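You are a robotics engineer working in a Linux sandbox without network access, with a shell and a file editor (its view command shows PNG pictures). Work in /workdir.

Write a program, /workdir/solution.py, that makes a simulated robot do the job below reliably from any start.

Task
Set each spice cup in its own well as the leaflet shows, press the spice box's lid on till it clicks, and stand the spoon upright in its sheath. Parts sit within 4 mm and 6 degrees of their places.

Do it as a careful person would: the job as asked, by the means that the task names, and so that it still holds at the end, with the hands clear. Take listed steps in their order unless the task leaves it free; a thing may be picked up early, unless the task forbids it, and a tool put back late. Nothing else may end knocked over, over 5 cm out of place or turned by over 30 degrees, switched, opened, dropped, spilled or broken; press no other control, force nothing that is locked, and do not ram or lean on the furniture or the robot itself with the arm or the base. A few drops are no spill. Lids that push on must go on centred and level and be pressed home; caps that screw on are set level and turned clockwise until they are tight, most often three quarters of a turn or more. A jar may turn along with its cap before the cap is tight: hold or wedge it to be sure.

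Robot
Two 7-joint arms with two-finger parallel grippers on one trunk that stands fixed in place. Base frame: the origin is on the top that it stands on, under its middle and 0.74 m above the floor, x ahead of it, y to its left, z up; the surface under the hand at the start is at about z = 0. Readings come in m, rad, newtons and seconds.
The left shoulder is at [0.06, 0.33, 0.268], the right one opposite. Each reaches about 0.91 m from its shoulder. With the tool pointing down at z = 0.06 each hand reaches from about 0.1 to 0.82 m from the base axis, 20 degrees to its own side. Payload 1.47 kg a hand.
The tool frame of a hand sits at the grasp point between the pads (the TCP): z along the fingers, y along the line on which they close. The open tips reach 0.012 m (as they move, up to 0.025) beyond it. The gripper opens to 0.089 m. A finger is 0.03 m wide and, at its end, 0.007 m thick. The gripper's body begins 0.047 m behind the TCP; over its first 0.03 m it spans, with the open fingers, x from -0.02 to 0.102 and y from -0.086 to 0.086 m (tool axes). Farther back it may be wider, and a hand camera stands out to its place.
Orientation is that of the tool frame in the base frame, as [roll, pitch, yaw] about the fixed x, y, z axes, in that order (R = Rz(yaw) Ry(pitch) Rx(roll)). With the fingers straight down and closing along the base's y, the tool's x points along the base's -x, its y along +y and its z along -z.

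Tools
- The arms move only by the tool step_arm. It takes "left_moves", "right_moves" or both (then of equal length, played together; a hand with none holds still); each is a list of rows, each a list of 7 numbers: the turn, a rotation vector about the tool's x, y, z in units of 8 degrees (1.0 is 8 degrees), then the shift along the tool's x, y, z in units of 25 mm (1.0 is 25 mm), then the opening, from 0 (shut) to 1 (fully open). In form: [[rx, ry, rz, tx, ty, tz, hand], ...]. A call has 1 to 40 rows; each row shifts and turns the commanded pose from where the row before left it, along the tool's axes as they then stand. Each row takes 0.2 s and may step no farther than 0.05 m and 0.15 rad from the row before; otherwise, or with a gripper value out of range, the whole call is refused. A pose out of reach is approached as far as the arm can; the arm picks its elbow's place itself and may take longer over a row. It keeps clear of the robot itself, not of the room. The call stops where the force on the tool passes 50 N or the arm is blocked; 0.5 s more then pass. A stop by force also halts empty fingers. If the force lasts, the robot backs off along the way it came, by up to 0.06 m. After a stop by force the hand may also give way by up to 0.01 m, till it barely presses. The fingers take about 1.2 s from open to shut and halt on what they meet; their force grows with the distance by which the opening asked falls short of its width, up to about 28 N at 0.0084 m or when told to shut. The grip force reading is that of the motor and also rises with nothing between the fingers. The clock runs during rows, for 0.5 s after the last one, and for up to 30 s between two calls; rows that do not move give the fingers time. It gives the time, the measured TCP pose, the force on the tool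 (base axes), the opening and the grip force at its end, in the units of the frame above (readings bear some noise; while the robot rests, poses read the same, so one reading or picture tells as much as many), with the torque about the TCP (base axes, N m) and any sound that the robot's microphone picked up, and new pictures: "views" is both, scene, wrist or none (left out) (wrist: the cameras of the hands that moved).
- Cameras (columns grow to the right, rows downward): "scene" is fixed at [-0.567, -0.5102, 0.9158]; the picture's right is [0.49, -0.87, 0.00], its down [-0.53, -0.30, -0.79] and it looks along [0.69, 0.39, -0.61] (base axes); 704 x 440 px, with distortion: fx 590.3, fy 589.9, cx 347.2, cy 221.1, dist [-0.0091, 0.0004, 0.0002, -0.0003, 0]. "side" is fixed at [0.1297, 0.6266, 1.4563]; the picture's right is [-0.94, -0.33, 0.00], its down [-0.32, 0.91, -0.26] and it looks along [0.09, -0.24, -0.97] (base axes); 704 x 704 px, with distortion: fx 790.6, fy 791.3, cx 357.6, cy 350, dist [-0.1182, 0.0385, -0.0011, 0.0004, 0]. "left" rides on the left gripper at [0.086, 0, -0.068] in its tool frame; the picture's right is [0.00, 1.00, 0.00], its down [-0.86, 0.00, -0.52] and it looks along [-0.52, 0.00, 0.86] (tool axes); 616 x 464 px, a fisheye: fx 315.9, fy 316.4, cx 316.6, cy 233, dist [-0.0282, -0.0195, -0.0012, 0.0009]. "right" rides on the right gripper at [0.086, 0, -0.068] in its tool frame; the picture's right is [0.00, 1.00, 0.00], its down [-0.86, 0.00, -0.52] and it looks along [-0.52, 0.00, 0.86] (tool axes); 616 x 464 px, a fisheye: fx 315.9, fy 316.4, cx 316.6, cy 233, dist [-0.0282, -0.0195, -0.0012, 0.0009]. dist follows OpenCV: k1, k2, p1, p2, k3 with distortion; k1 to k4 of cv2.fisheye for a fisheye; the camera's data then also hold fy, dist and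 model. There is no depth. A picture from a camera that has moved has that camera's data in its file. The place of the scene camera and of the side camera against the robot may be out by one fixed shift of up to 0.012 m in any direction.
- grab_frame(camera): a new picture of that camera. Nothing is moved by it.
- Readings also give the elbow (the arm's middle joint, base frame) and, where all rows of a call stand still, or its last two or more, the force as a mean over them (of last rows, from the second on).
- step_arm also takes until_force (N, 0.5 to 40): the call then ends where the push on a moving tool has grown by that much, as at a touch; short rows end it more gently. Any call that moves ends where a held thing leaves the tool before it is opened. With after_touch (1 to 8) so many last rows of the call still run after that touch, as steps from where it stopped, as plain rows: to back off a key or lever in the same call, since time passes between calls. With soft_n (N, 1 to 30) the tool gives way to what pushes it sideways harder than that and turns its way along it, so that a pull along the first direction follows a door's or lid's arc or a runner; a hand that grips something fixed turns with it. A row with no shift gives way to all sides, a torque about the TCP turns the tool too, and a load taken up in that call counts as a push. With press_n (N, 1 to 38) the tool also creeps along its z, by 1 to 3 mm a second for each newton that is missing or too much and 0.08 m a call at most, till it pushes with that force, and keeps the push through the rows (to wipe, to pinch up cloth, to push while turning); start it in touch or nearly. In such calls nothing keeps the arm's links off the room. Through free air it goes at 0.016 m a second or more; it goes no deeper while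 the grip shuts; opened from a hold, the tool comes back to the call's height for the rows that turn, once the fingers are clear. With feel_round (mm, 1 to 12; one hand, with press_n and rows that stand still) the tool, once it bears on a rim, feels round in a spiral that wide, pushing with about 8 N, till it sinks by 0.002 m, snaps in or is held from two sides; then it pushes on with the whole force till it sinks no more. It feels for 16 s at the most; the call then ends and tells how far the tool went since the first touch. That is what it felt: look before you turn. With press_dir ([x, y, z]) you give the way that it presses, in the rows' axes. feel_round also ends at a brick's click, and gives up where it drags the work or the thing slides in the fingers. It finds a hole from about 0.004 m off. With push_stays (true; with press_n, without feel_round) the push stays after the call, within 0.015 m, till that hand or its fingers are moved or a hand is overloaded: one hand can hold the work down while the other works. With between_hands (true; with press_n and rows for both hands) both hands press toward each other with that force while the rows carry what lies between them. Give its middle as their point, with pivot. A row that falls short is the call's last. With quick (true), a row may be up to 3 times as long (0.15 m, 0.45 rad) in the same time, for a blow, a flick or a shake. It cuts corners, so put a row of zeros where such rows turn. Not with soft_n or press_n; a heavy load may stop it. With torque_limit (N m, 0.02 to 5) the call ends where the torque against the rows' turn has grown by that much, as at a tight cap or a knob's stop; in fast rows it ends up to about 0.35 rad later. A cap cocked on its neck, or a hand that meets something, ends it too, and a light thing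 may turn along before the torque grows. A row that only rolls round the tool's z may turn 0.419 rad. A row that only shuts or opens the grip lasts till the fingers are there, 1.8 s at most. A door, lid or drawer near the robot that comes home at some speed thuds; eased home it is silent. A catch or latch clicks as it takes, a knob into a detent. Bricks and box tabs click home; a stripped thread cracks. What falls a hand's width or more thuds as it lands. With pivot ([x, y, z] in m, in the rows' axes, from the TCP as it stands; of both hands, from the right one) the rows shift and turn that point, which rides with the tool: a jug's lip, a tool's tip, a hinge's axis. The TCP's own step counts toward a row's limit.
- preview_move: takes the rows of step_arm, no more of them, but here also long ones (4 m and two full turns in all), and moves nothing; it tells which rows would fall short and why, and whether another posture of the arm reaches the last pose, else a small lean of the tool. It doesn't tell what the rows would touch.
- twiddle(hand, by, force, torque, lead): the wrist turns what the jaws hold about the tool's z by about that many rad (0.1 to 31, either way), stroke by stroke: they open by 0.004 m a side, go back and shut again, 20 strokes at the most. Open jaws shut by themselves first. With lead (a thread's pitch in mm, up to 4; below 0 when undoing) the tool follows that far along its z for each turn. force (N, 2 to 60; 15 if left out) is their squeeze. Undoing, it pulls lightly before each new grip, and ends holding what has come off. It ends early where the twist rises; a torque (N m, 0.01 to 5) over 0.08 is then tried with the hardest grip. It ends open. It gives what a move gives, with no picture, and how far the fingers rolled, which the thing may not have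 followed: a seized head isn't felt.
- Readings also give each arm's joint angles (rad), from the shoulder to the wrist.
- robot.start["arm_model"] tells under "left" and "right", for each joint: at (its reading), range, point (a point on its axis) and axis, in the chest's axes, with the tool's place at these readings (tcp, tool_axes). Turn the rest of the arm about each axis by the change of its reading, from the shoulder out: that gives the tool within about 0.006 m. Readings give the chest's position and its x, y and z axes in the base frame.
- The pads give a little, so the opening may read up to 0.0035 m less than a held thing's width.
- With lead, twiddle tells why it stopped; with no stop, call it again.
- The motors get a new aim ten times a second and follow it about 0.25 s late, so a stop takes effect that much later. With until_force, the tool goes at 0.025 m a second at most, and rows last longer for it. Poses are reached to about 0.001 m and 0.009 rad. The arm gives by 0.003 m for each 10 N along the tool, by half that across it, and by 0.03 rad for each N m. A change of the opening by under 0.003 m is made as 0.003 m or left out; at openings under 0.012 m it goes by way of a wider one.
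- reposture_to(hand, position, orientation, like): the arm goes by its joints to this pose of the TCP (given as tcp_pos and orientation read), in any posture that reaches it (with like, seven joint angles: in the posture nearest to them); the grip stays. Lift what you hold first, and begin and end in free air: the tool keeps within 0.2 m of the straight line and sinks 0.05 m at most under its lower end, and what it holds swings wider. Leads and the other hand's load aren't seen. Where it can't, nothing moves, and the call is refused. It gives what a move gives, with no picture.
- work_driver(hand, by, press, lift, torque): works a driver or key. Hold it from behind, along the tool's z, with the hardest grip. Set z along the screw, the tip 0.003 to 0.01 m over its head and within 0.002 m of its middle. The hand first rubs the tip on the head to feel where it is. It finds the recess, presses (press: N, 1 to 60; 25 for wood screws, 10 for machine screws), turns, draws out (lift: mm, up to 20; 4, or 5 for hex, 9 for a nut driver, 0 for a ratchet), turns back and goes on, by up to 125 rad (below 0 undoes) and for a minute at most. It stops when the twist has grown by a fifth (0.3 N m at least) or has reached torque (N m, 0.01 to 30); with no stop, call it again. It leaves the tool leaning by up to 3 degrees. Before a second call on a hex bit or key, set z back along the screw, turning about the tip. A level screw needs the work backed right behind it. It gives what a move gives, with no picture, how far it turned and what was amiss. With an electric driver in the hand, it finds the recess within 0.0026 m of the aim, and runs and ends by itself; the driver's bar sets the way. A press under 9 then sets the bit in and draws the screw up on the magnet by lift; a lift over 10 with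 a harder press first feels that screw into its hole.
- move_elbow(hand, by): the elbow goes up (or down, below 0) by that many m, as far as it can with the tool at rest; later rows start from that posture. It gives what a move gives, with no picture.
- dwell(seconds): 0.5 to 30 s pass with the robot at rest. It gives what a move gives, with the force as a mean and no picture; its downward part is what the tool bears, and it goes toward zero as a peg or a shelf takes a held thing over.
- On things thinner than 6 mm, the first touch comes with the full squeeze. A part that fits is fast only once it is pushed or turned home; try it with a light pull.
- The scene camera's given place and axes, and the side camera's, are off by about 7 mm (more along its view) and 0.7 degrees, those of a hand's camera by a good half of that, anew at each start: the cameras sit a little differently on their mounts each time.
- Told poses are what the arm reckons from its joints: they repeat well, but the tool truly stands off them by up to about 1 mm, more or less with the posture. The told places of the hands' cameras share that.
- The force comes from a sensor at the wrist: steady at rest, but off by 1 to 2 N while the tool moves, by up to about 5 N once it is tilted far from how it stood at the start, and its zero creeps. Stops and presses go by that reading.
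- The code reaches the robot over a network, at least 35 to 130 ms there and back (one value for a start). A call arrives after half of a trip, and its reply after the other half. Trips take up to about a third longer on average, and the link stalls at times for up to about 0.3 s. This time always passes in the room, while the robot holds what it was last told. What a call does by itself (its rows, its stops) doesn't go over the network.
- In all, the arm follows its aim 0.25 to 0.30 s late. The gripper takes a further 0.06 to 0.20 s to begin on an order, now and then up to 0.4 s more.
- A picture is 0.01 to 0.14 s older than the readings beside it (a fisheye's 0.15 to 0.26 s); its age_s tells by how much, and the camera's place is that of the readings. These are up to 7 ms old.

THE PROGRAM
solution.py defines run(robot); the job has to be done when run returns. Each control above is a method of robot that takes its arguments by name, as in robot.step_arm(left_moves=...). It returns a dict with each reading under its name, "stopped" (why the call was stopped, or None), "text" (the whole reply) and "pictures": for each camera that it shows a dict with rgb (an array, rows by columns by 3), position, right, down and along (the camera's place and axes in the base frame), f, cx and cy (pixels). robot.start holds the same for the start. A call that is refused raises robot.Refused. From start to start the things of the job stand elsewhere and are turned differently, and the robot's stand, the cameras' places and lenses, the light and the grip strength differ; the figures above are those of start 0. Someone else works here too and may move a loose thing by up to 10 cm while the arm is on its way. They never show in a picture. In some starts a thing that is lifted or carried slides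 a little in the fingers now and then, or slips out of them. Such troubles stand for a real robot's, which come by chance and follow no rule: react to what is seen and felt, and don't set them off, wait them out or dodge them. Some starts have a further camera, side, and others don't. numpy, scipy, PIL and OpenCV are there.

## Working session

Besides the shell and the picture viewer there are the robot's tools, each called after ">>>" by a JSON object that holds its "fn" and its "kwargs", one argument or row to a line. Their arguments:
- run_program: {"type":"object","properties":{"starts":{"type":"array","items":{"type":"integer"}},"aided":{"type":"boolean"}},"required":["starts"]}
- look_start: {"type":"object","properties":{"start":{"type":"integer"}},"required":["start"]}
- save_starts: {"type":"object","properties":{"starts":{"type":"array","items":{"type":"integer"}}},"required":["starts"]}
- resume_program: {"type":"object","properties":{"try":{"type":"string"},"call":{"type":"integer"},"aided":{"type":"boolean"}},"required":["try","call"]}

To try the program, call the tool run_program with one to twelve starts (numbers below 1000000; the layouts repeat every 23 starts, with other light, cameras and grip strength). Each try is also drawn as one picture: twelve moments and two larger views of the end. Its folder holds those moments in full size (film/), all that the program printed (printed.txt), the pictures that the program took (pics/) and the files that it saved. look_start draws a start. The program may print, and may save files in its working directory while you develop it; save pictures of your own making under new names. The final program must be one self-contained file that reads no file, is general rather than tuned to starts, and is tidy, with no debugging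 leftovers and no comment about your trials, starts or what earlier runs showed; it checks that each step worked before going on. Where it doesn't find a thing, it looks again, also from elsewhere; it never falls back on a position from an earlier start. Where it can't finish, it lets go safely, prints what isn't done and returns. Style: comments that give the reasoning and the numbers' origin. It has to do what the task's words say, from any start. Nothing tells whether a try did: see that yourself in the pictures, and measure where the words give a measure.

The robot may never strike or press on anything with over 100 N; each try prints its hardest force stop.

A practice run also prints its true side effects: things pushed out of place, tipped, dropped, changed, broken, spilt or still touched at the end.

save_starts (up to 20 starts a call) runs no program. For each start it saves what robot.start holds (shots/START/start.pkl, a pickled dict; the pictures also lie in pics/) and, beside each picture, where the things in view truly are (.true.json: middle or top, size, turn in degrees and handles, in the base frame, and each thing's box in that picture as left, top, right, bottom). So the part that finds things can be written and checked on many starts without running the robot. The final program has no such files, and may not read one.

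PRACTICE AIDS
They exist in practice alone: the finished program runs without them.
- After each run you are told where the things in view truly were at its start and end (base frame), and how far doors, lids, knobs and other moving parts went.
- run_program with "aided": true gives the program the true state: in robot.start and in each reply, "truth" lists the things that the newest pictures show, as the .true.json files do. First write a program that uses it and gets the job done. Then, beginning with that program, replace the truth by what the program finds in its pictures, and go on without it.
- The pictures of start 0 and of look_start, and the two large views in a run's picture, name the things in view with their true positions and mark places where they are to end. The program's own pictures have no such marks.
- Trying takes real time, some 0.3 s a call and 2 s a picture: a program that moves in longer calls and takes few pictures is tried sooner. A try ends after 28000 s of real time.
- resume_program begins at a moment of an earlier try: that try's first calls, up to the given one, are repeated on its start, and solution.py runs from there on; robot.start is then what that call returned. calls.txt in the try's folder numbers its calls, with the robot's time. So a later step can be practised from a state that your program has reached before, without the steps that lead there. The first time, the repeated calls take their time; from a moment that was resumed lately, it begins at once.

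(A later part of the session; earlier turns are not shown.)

View /workdir/tmp/m0.png

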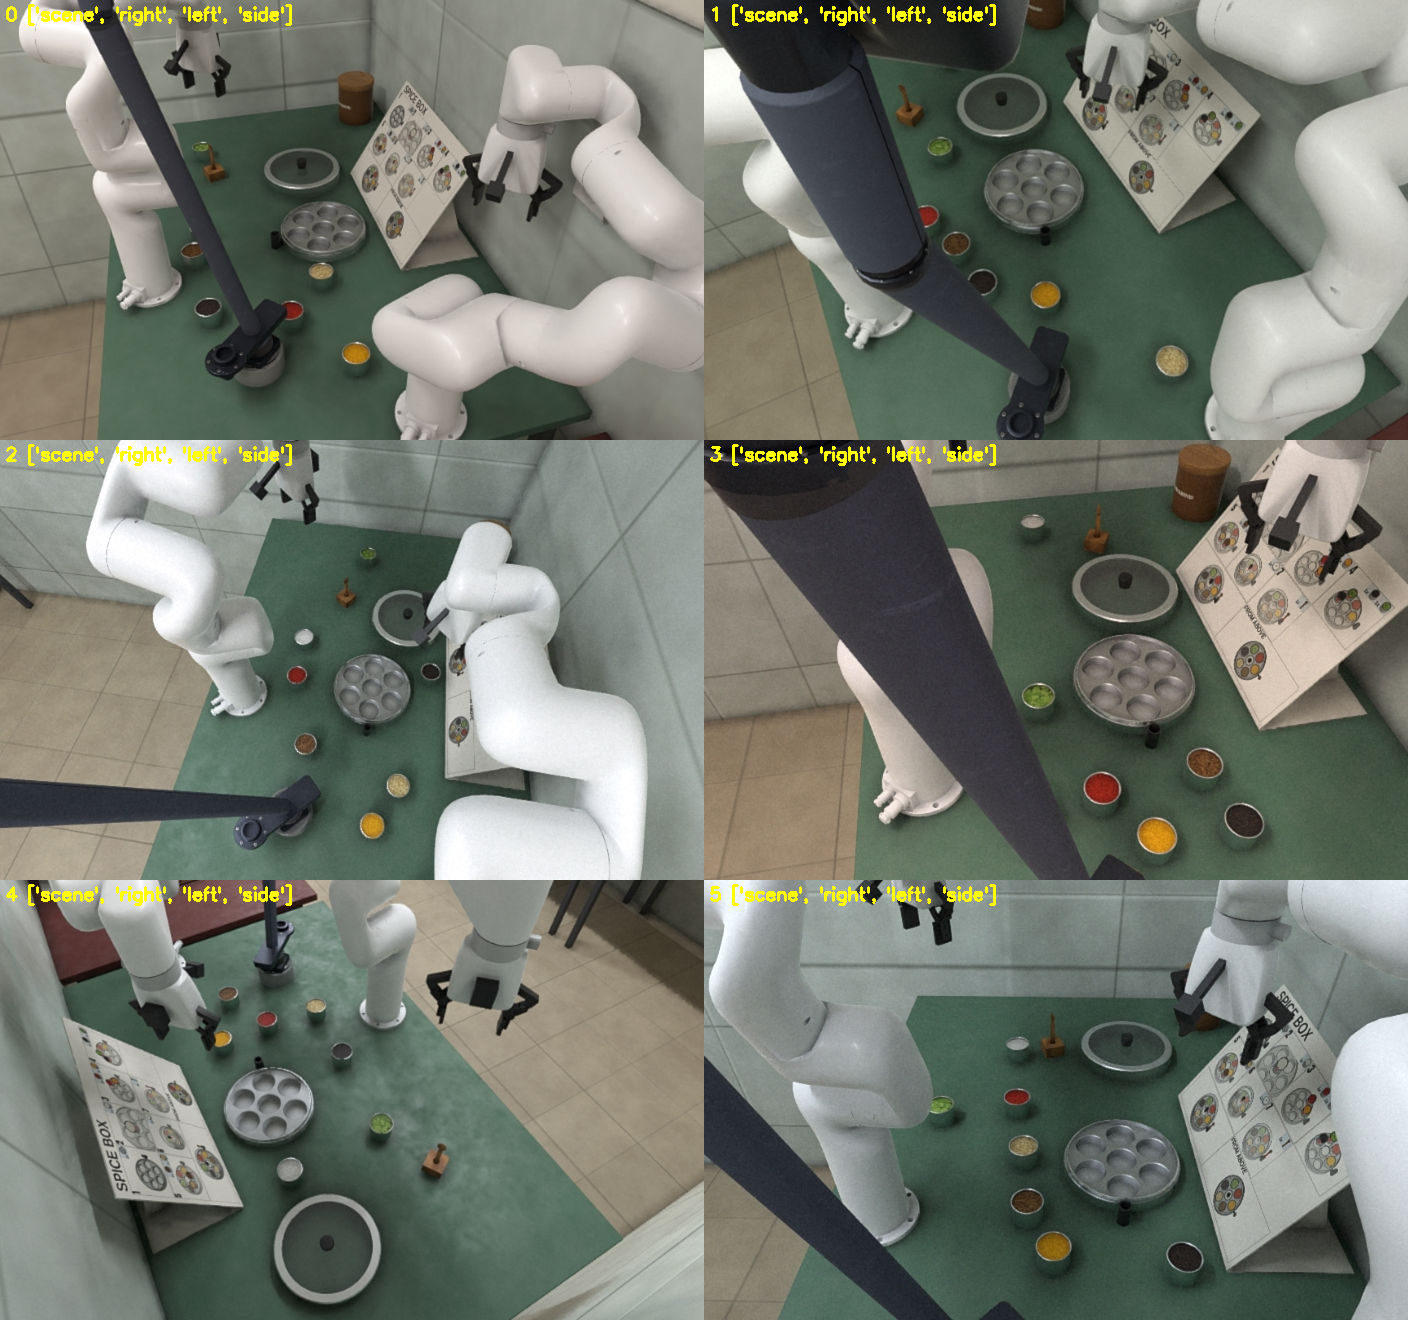

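View /workdir/tmp/m1.png

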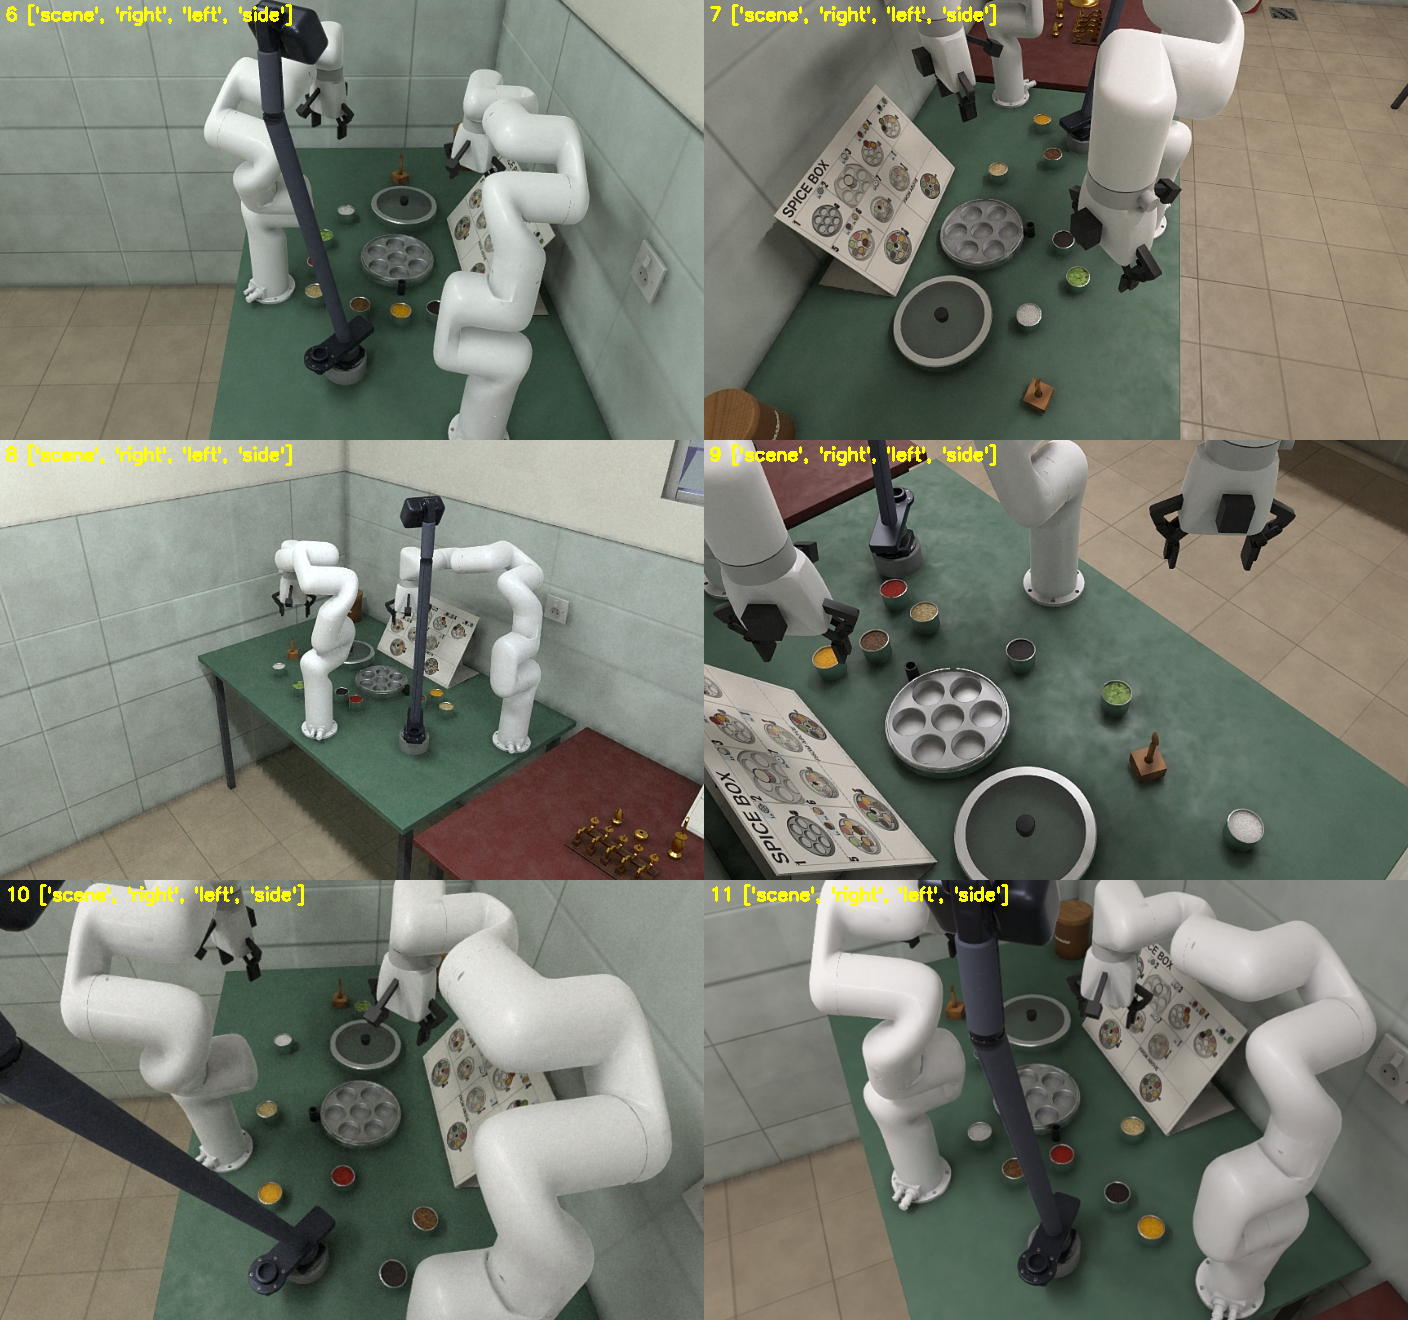

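```bash
cd /workdir; cat > tmp/mont2.py <<'E'
import pickle, numpy as np, cv2, json, os
ims=[]
for s in range(0,12):
    d=pickle.load(open(f'shots/{s}/start.pkl','rb'))
    im=d['pictures']['side']['rgb'][:,:,::-1].copy()
    im=cv2.resize(im,(470,470),interpolation=cv2.INTER_AREA)
    cv2.putText(im,f"{s}",(5,20),0,0.6,(0,255,255),2)
    ims.append(im)
cv2.imwrite(f'tmp/s0.png',np.vstack([np.hstack(ims[i:i+4]) for i in (0,4,8)]))
for s in range(40):
    if not os.path.exists(f'shots/{s}/start.pkl'): continue
    d=pickle.load(open(f'shots/{s}/start.pkl','rb'))
    print(s,list(d['pictures']),np.round(d['pictures']['side']['position'],2) if 'side' in d['pictures'] else None, d['pictures']['side']['f'] if 'side' in d['pictures'] else None,d['pictures']['left']['f'], d['left_orientation'],d['right_orientation'],d['chest position'],d['arm_model']['left']['point'][0])
d=pickle.load(open(f'shots/0/start.pkl','rb'))
im=d['pictures']['side']['rgb'][10:240,110:380,::-1]
cv2.imwrite('tmp/l.png',cv2.resize(im,None,fx=4,fy=4,interpolation=cv2.INTER_CUBIC))
E
python3 tmp/mont2.py; cat shots/23/pics/000_side.true.json
```

```text
0 ['scene', 'right', 'left', 'side'] [0.13 0.63 1.46] 790.6 315.9 [-3.141, 0.0, -3.141] [-3.142, 0.0, -3.141] [0.0001, -0.0001, 0.2679] [0.06, 0.33, 0.0]
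1 ['scene', 'right', 'left', 'side'] [-0.57 -0.58  0.72] 835.9 315.9 [3.14, 0.0, 3.14] [-3.141, 0.002, 3.142] [0.0001, -0.0001, 0.268] [0.06, 0.33, 0.0]
2 ['scene', 'right', 'left', 'side'] [-0.51 -0.02  0.36] 763.4 315.9 [-3.141, 0.0, -3.141] [3.141, -0.002, 3.139] [-0.0002, 0.0001, 0.2683] [0.06, 0.33, 0.0]
3 ['scene', 'right', 'left', 'side'] [-1.68  0.23  0.96] 835.9 315.9 [-3.14, 0.0, -3.138] [-3.141, 0.0, -3.141] [-0.0001, 0.0, 0.2678] [0.06, 0.33, 0.0]
4 ['scene', 'right', 'left', 'side'] [-0.38 -0.24  0.39] 584.1 315.9 [3.141, 0.0, -3.142] [3.141, 0.0, 3.142] [0.0001, 0.0, 0.268] [0.06, 0.33, 0.0]
5 ['scene', 'right', 'left', 'side'] [0.01 0.2  1.05] 793.1 315.9 [3.142, 0.002, 3.142] [-3.141, 0.0, -3.141] [0.0, 0.0, 0.2679] [0.06, 0.33, 0.0]
6 ['scene', 'right', 'left', 'side'] [-0.3  -0.25  0.43] 515.1 315.9 [3.141, 0.0, 3.14] [-3.142, 0.0, -3.142] [-0.0, -0.0001, 0.2681] [0.06, 0.33, 0.0]
7 ['scene', 'right', 'left', 'side'] [-0.82 -0.31  0.52] 835.9 315.9 [-3.14, 0.0, 3.14] [-3.14, -0.002, 3.142] [-0.0, 0.0, 0.268] [0.06, 0.33, 0.0]
8 ['scene', 'right', 'left', 'side'] [-0.93  0.21  0.56] 732.8 315.9 [-3.14, 0.0, 3.142] [-3.141, 0.0, -3.14] [0.0, -0.0001, 0.268] [0.06, 0.33, 0.0]
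9 ['scene', 'right', 'left', 'side'] [-0.63 -0.36  0.55] 820.5 315.9 [3.142, 0.0, 3.14] [3.14, 0.0, 3.138] [0.0002, -0.0, 0.2681] [0.06, 0.33, 0.0]
10 ['scene', 'right', 'left', 'side'] [-0.47 -0.32  0.38] 571.5 315.9 [3.141, 0.0, -3.141] [3.141, -0.002, 3.137] [-0.0, -0.0, 0.2681] [0.06, 0.33, 0.0]
11 ['scene', 'right', 'left', 'side'] [-0.49 -0.23  0.33] 825.7 315.9 [3.141, -0.002, -3.142] [3.141, 0.0, -3.142] [-0.0, 0.0001, 0.2681] [0.06, 0.33, 0.0]
12 ['scene', 'right', 'left', 'side'] [-0.43 -0.31  0.46] 639.8 315.9 [-3.138, 0.003, -3.134] [3.141, 0.0, -3.141] [-0.0001, -0.0001, 0.268] [0.06, 0.33, 0.0]
13 ['scene', 'right', 'left', 'side'] [0.23 1.11 0.54] 612.9 315.9 [3.136, 0.0, 3.14] [-3.141, -0.002, 3.141] [0.0001, 0.0002, 0.2681] [0.06, 0.33, 0.0]
14 ['scene', 'right', 'left', 'side'] [-1.68 -0.67  0.55] 835.9 315.9 [-3.14, 0.0, -3.14] [3.141, 0.0, 3.14] [-0.0001, -0.0, 0.268] [0.06, 0.33, 0.0]
15 ['scene', 'right', 'left', 'side'] [-0.5  -0.05  0.46] 590.9 315.9 [-3.142, 0.0, 3.14] [-3.142, 0.0, -3.141] [0.0, -0.0, 0.2681] [0.06, 0.33, 0.0]
16 ['scene', 'right', 'left', 'side'] [-0.48 -0.01  0.32] 566.4 315.9 [-3.14, -0.002, 3.14] [3.14, 0.002, 3.14] [0.0001, -0.0001, 0.268] [0.06, 0.33, 0.0]
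17 ['scene', 'right', 'left', 'side'] [-1.8   0.12  0.65] 835.9 315.9 [3.141, 0.0, 3.14] [3.142, 0.002, -3.142] [-0.0001, -0.0, 0.2679] [0.06, 0.33, 0.0]
18 ['scene', 'right', 'left', 'side'] [-0.9  -0.02  0.6 ] 828.0 315.9 [3.141, 0.002, -3.138] [-3.141, 0.0, 3.141] [0.0002, -0.0001, 0.268] [0.06, 0.33, 0.0]
19 ['scene', 'right', 'left', 'side'] [-0.44 -0.21  0.54] 773.6 315.9 [3.141, 0.0, -3.141] [-3.141, 0.0, 3.142] [0.0001, -0.0001, 0.2679] [0.06, 0.33, 0.0]
20 ['scene', 'right', 'left', 'side'] [-0.93 -0.12  0.5 ] 717.2 315.9 [3.141, 0.0, 3.142] [-3.141, -0.002, 3.142] [-0.0001, -0.0002, 0.2679] [0.06, 0.33, 0.0]
21 ['scene', 'right', 'left', 'side'] [-1.38 -0.24  0.62] 835.9 315.9 [-3.141, 0.0, -3.141] [-3.141, 0.0, -3.142] [0.0001, -0.0001, 0.2679] [0.06, 0.33, 0.0]
22 ['scene', 'right', 'left', 'side'] [-0.52 -0.19  0.5 ] 577.0 315.9 [-3.141, 0.0, -3.142] [3.141, 0.001, 3.14] [-0.0, 0.0003, 0.268] [0.06, 0.33, 0.0]
23 ['scene', 'right', 'left', 'side'] [-1.36 -0.16  0.48] 835.9 315.9 [-3.14, -0.002, 3.14] [3.142, 0.0, 3.141] [0.0001, 0.0, 0.2681] [0.06, 0.33, 0.0]
24 ['scene', 'right', 'left', 'side'] [-0.61  0.03  0.39] 551.8 315.9 [3.142, 0.0, -3.141] [3.14, 0.0, 3.141] [-0.0, 0.0, 0.2678] [0.06, 0.33, 0.0]
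25 ['scene', 'right', 'left', 'side'] [-1.15 -0.41  0.5 ] 835.9 315.9 [3.141, 0.0, 3.141] [-3.141, 0.0, -3.141] [0.0, -0.0001, 0.268] [0.06, 0.33, 0.0]
26 ['scene', 'right', 'left', 'side'] [-0.47 -0.05  0.37] 583.5 315.9 [-3.141, 0.0, -3.141] [3.141, 0.0, -3.141] [-0.0001, 0.0, 0.2681] [0.06, 0.33, 0.0]
27 ['scene', 'right', 'left', 'side'] [-0.89  0.27  0.47] 785.2 315.9 [-3.14, 0.0, -3.142] [-3.141, 0.0, -3.141] [0.0001, -0.0, 0.268] [0.06, 0.33, 0.0]
28 ['scene', 'right', 'left', 'side'] [-0.87  0.38  0.58] 790.3 315.9 [-3.142, 0.0, 3.14] [3.141, 0.0, 3.141] [0.0, 0.0001, 0.268] [0.06, 0.33, 0.0]
29 ['scene', 'right', 'left', 'side'] [-0.66 -0.35  0.47] 777.3 315.9 [-3.14, 0.0, 3.141] [-3.142, 0.0, 3.14] [-0.0001, -0.0001, 0.2681] [0.06, 0.33, 0.0]
30 ['scene', 'right', 'left', 'side'] [-1.03 -0.74  0.54] 835.9 315.9 [-3.141, 0.0, -3.14] [3.142, 0.0, 3.141] [-0.0001, -0.0, 0.2679] [0.06, 0.33, 0.0]
31 ['scene', 'right', 'left', 'side'] [-0.7  -0.39  0.62] 808.0 315.9 [3.142, 0.0, -3.142] [-3.141, 0.0, 3.14] [0.0001, -0.0, 0.2679] [0.06, 0.33, 0.0]
32 ['scene', 'right', 'left', 'side'] [-0.37 -0.2   0.35] 669.5 315.9 [3.141, 0.0, 3.142] [3.141, 0.0, -3.142] [0.0, 0.0001, 0.2679] [0.06, 0.33, 0.0]
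33 ['scene', 'right', 'left', 'side'] [-0.91 -0.25  0.45] 787.9 315.9 [-3.141, 0.0, 3.141] [-3.141, 0.0, -3.141] [0.0001, -0.0001, 0.2681] [0.06, 0.33, 0.0]
34 ['scene', 'right', 'left', 'side'] [-1.63 -0.66  0.63] 835.9 315.9 [-3.14, 0.002, 3.142] [-3.14, -0.002, -3.14] [-0.0002, 0.0002, 0.268] [0.06, 0.33, 0.0]
35 ['scene', 'right', 'left', 'side'] [-1.84  0.1   0.72] 835.9 315.9 [3.142, 0.0, -3.141] [-3.142, 0.0, 3.141] [-0.0, 0.0002, 0.268] [0.06, 0.33, 0.0]
36 ['scene', 'right', 'left', 'side'] [-0.58 -0.06  0.53] 552.0 315.9 [3.141, 0.0, -3.142] [3.142, 0.0, -3.142] [0.0, -0.0, 0.268] [0.06, 0.33, 0.0]
38 ['scene', 'right', 'left', 'side'] [-1.28  0.11  0.61] 835.9 315.9 [3.141, 0.0, -3.141] [-3.135, 0.0, 3.138] [-0.0, -0.0, 0.268] [0.06, 0.33, 0.0]
39 ['scene', 'right', 'left', 'side'] [-1.51 -0.58  0.81] 835.9 315.9 [-3.141, 0.0, -3.141] [3.14, 0.0, -3.141] [0.0, -0.0, 0.268] [0.06, 0.33, 0.0]
{"time_s": 0.0, "things": [{"name": "spice box", "centre": [0.392, 0.109, 0.02], "size": [0.235, 0.206, 0.04], "yaw": 142.0, "tilt": 0, "foot_top_z": [0.0, 0.04], "box": [386, 381, 481, 417]}, {"name": "salt cup", "centre": [0.242, 0.343, 0.021], "size": [0.052, 0.051, 0.042], "yaw": -137.0, "tilt": 0, "foot_top_z": [0.0, 0.042], "box": [310, 394, 319, 404]}, {"name": "turmeric cup", "centre": [0.089, -0.164, 0.021], "size": [0.052, 0.051, 0.042], "yaw": 105.0, "tilt": 0, "foot_top_z": [0.0, 0.042], "box": [540, 432, 570, 462]}, {"name": "chilli cup", "centre": [0.12, 0.004, 0.021], "size": [0.052, 0.051, 0.042], "yaw": 160.0, "tilt": 0, "foot_top_z": [0.0, 0.042]}, {"name": "cardamom cup", "centre": [0.532, 0.589, 0.021], "size": [0.052, 0.051, 0.042], "yaw": -73.0, "tilt": 0, "foot_top_z": [0.0, 0.042], "box": [235, 360, 257, 381]}, {"name": "mustard seed cup", "centre":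 [0.045, 0.154, 0.021], "size": [0.052, 0.051, 0.042], "yaw": -125.0, "tilt": 0, "foot_top_z": [0.0, 0.042], "box": [360, 427, 389, 457]}, {"name": "coriander cup", "centre": [0.25, 0.012, 0.021], "size": [0.052, 0.051, 0.042], "yaw": -38.0, "tilt": 0, "foot_top_z": [0.0, 0.042], "box": [475, 406, 480, 428]}, {"name": "cumin cup", "centre": [0.167, 0.301, 0.021], "size": [0.052, 0.051, 0.042], "yaw": 143.0, "tilt": 0, "foot_top_z": [0.0, 0.042], "box": [310, 404, 329, 432]}, {"name": "spice spoon", "centre": [0.474, 0.497, 0.055], "size": [0.019, 0.01, 0.101], "yaw": -118.0, "tilt": 0, "foot_top_z": [0.004, 0.105]}, {"name": "spice box lid", "centre": [0.598, 0.287, 0.027], "size": [0.21, 0.21, 0.054], "yaw": -136.0, "tilt": 0, "foot_top_z": [0.0, 0.054], "box": [328, 358, 412, 390]}, {"name": "second socket switch", "centre": [0.316, -0.458, 0.407], "handles": [[0.315, -0.456, 0.4]], "moves": "turns", "axis": [-0.71, -0.71, 0.0], "pivot": [0.317, -0.459, 0.407], "now": -7.0, "shut_open": [-7.0, 7.0], "box": [717, 220, 723, 233]}, {"name": "spoon stand", "centre": [0.474, 0.497, 0.014], "size": [0.044, 0.044, 0.028], "yaw": -118.0, "tilt": 0, "foot_top_z": [0.0, 0.028]}, {"name": "leaflet", "centre": [0.593, -0.042, 0.133], "size": [0.42, 0.193, 0.265], "yaw": -135.0, "tilt": 0, "foot_top_z": [0.0, 0.265], "box": [420, 268, 598, 415]}]}
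```

View /workdir/tmp/s0.png

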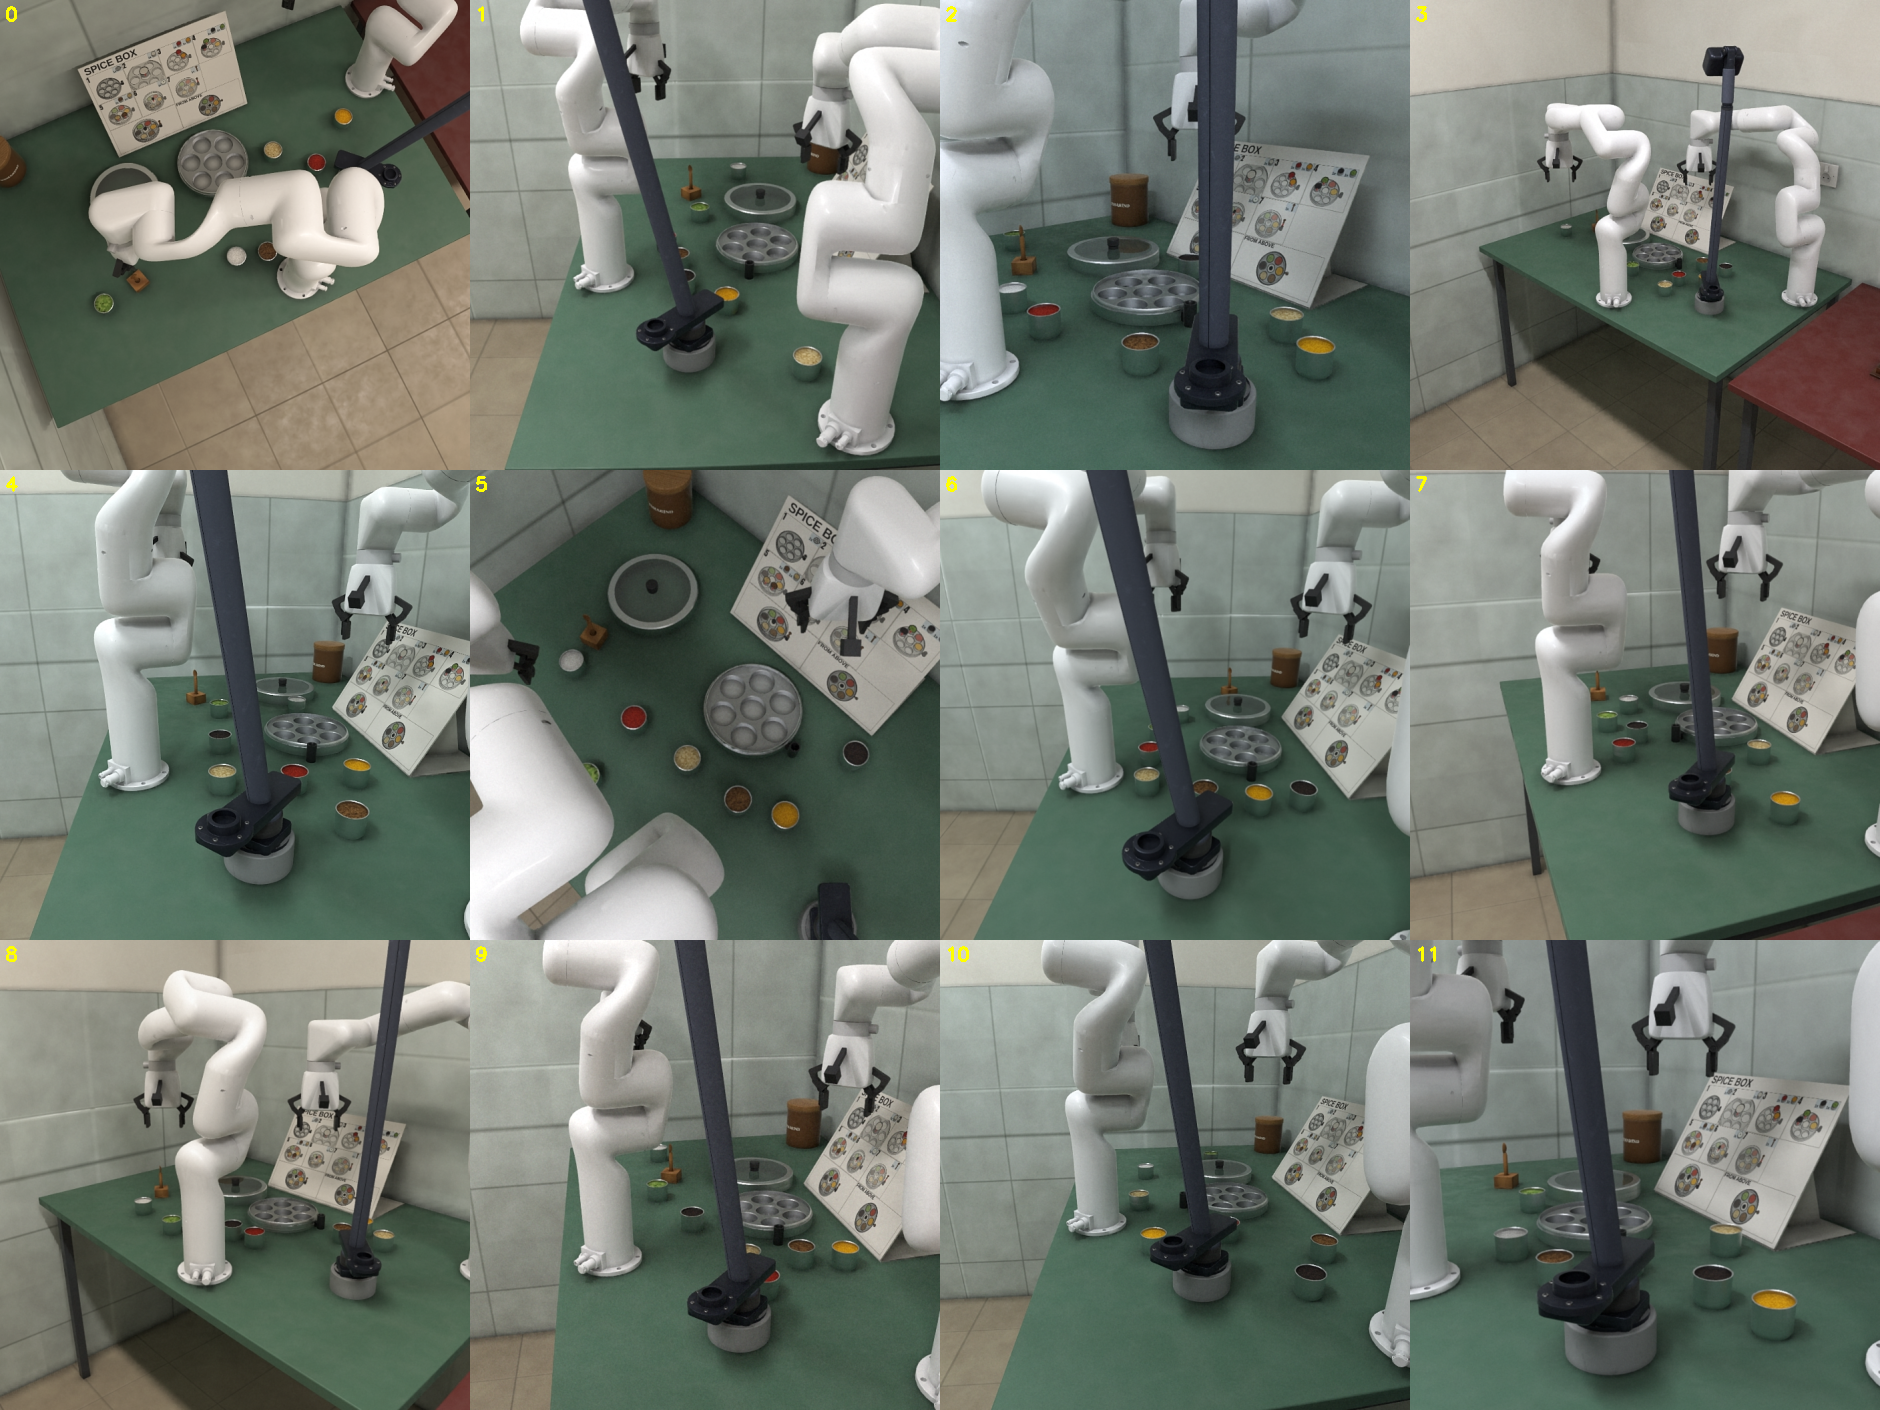

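View /workdir/tmp/l.png

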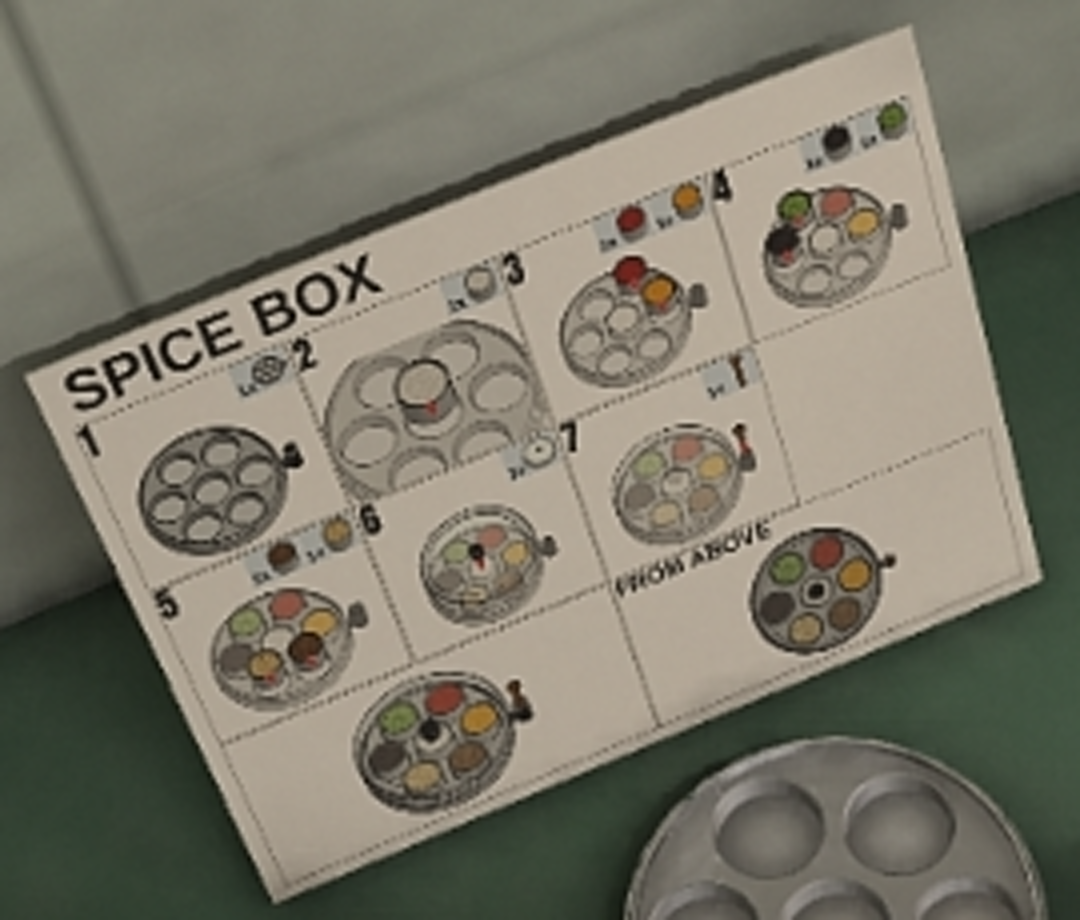

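```bash
cd /workdir; cat > tmp/cam.py <<'E'
import pickle, numpy as np, cv2, json, os
def project(cam, P):
    P=np.asarray(P,float)
    d=P-np.asarray(cam['position'])
    x=d@np.asarray(cam['right']); y=d@np.asarray(cam['down']); z=d@np.asarray(cam['along'])
    k=cam['dist']
    if cam['model']=='fisheye':
        r=np.hypot(x,y); th=np.arctan2(r,z)
        td=th*(1+k[0]*th**2+k[1]*th**4+k[2]*th**6+k[3]*th**8)
        s=td/np.maximum(r,1e-9); u=x*s; v=y*s
    else:
        x=x/z;y=y/z;r2=x*x+y*y
        s=1+k[0]*r2+k[1]*r2**2+k[4]*r2**3
        u=x*s+2*k[2]*x*y+k[3]*(r2+2*x*x); v=y*s+k[2]*(r2+2*y*y)+2*k[3]*x*y
    return np.stack([u*cam['f']+cam['cx'],v*cam['fy']+cam['cy']],-1)
def load(s):
    d=pickle.load(open(f'/workdir/shots/{s}/start.pkl','rb'))
    th={}
    for c in d['pictures']:
        for t in json.load(open(f'/workdir/shots/{s}/pics/000_{c}.true.json'))['things']: th[t['name']]=t
    return d,th
def warp(cam,O,U,V,w,h):
    j,i=np.meshgrid(np.arange(w),np.arange(h))
    P=np.asarray(O)+j[...,None]*np.asarray(U)+i[...,None]*np.asarray(V)
    uv=project(cam,P).astype(np.float32)
    return cv2.remap(cam['rgb'],uv[...,0],uv[...,1],cv2.INTER_CUBIC)
E
cat > tmp/leaf.py <<'E'
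from cam import *
ims=[]
for s in range(0,40):
    if s==37: continue
    d,th=load(s)
    L=th['leaflet']; c=np.array(L['centre']); yaw=np.radians(L['yaw'])
    ex=np.array([np.cos(yaw),np.sin(yaw),0]); ey=np.array([-np.sin(yaw),np.cos(yaw),0])
    # front is -ey
    b=np.array([c[0],c[1],0])-ey*0.0965
    up=ey*np.cos(np.radians(60))+np.array([0,0,1])*np.sin(np.radians(60))
    best=None
    row=[]
    for cn in ['scene','side']:
        cam=d['pictures'][cn]
        px=0.0015
        O=b-ex*0.225+up*0.32
        im=warp(cam,O,ex*px,-up*px,300,225)
        cv2.putText(im,f"{s}",(5,20),0,0.6,(255,255,0),2)
        row.append(im)
    ims.append(np.hstack(row))
ims.append(ims[0]*0);ims.append(ims[0]*0);ims.append(ims[0]*0)
for g in range(2):
    cv2.imwrite(f'/workdir/tmp/leaf{g}.png',np.vstack([np.hstack(ims[g*21+i*3:g*21+i*3+3]) for i in range(7)])[:,:,::-1])
E
cd tmp; python3 leaf.py
```

```text
(no output)
```

View /workdir/tmp/leaf0.png

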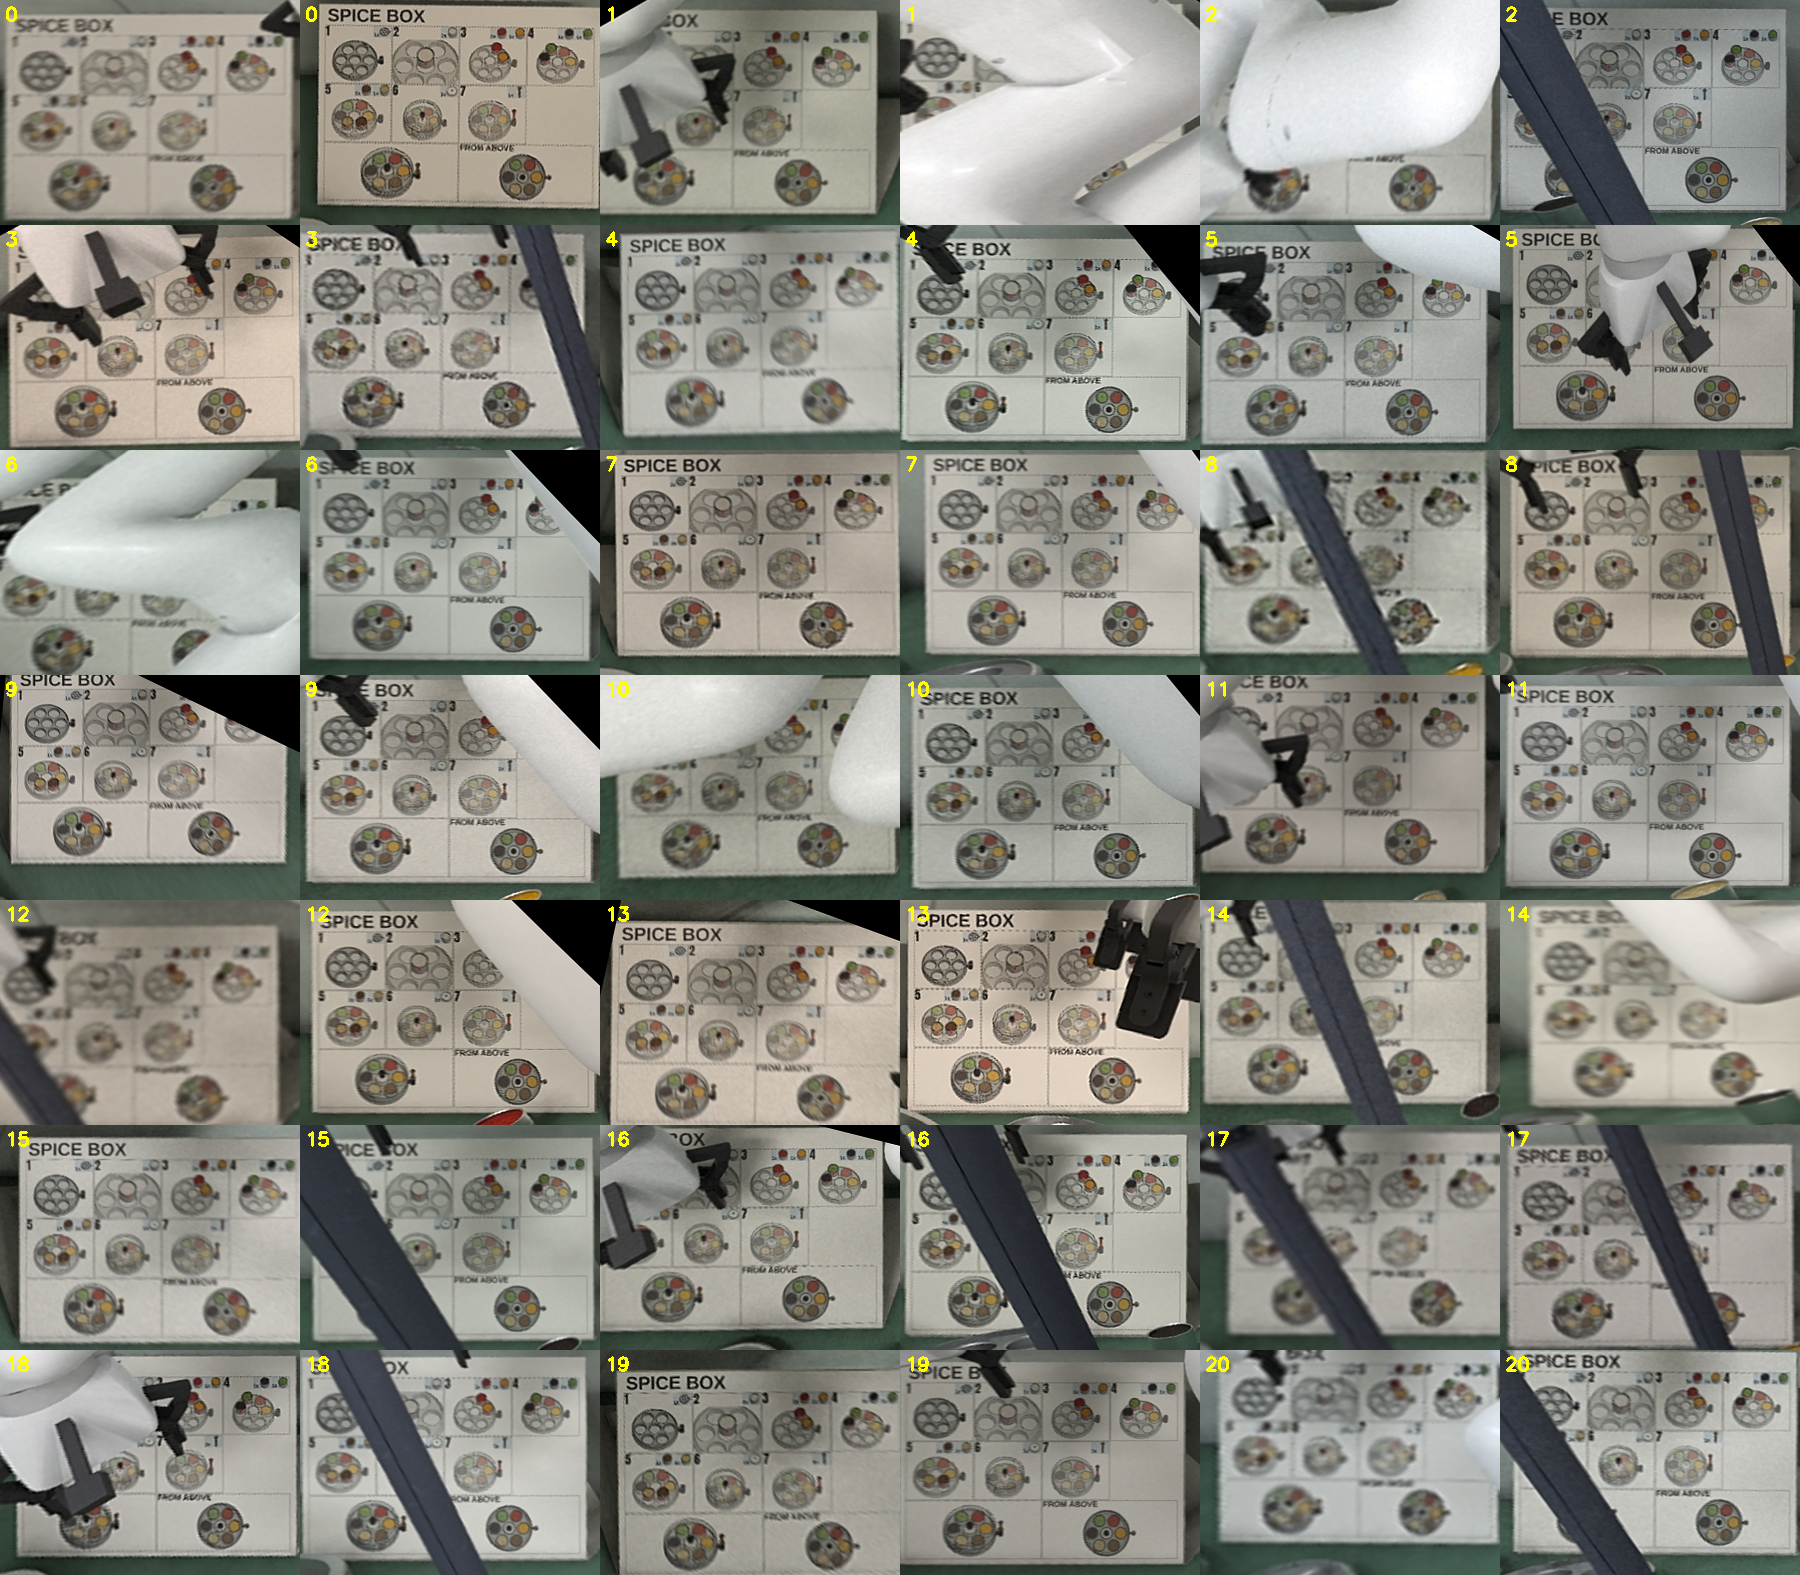

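```bash
cd /workdir; cat > tmp/base.py <<'E'
import numpy as np, cv2, pickle, time
from scipy.spatial.transform import Rotation as Rot
def down(yaw):
    "tool pointing down, camera side (tool x) toward base-frame heading yaw"
    c,s=np.cos(yaw),np.sin(yaw)
    return np.array([[c,s,0],[s,-c,0],[0,0,-1.]])
class Bot:
    def __init__(s,robot):
        s.r=robot; s.last=robot.start; s.open={'left':1.,'right':1.}; s.log=[]
    def pose(s,h):
        return np.array(s.last[h+'_tcp_pos']),Rot.from_euler('xyz',s.last[h+'_orientation']).as_matrix()
    def rows(s,h,p,R,step=0.04,turn=0.14,o=None):
        p0,R0=s.pose(h)
        if o is not None: s.open[h]=o
        rv=Rot.from_matrix(R0.T@R).as_rotvec()
        n=int(max(1,np.ceil(np.linalg.norm(p-p0)/step),np.ceil(np.linalg.norm(rv)/turn)))
        out=[];Rc=R0
        for i in range(n):
            out.append([*(rv/n/np.radians(8)),*(Rc.T@(p-p0)/n/0.025),s.open[h]])
            Rc=Rc@Rot.from_rotvec(rv/n).as_matrix()
        return [[float(x) for x in r] for r in out]
    def move(s,h,p,R=None,step=0.04,o=None,quiet=False,**k):
        p=np.array(p,float)
        if R is None: R=s.pose(h)[1]
        rows=s.rows(h,p,R,step,o=o)
        for i in range(0,len(rows),40):
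            t0=time.time()
            s.last=s.r.step_arm(**{h+'_moves':rows[i:i+40]},**k)
        q,Q=s.pose(h)
        if not quiet: print(h,'->',np.round(p,4),'err mm',np.round((q-p)*1e3,1),'rot',np.round(Rot.from_matrix(R.T@Q).as_rotvec(),3),'J',s.last[h+'_joint angles'],'el',s.last[h+'_elbow'],'F',s.last[h+'_force'],'w',s.last[h+'_grip_width'],s.last['stopped'],'t',s.last['time'])
        return s.last
    def grip(s,h,o):
        s.open[h]=o
        s.last=s.r.step_arm(**{h+'_moves':[[0,0,0,0,0,0,o]]})
        print('grip',o,s.last[h+'_grip_width'],s.last[h+'_gripper_force'],s.last[h+'_force'],s.last['stopped'])
    def snap(s,c,tag=''):
        r=s.r.grab_frame(camera=c)
        s.log.append(dict(tag=tag,cam=c,pic=r['pictures'][c],state={k:v for k,v in s.last.items() if k!='pictures'},truth=r.get('truth')))
        return r
    def save(s):
        pickle.dump(s.log,open('log.pkl','wb'))
def truth(robot):
    t=robot.start['truth']
    return {x['name']:x for x in (t['things'] if isinstance(t,dict) else t)}
E
cat > tmp/e1.py <<'E'
def run(robot):
    b=Bot(robot); T=truth(robot)
    print(type(robot.start['truth']), list(T))
    h='left'
    box=np.array(T['spice box']['centre']); 
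    def look(P,dist,yaw,tag):
        R=down(yaw); along=R@np.array([-0.517,0,0.856])
        cam=np.array(P)-along*dist
        b.move(h,cam-R@np.array([0.086,0,-0.068]),R)
        return b.snap(h,tag)
    r=look([box[0],box[1],0.03],0.3,np.pi,'box'); print({k:(v if k!='pictures' else 0) for k,v in r.items()})
    look([box[0],box[1],0.03],0.19,np.pi,'box')
    look([box[0],box[1],0.03],0.19,np.pi*0.75,'box')
    look([box[0],box[1],0.03],0.19,np.pi*0.5,'box')
    c=T['spice box lid']['centre']
    b.move(h,[0.45,0.25,0.2])
    look([c[0],c[1],0.03],0.2,np.pi*0.75,'lid')
    c=T['spice spoon']['centre']
    b.move(h,[0.5,0.4,0.22])
    look([c[0],c[1],0.09],0.15,np.pi*0.75,'spoon')
    look([c[0],c[1],0.09],0.15,np.pi*0.25,'spoon')
    c=T['cardamom cup']['centre']
    look([c[0],c[1],0.04],0.2,np.pi*0.25,'cup')
    b.save()
E
cat tmp/base.py tmp/e1.py > solution.py
```

```text
(no output)
```

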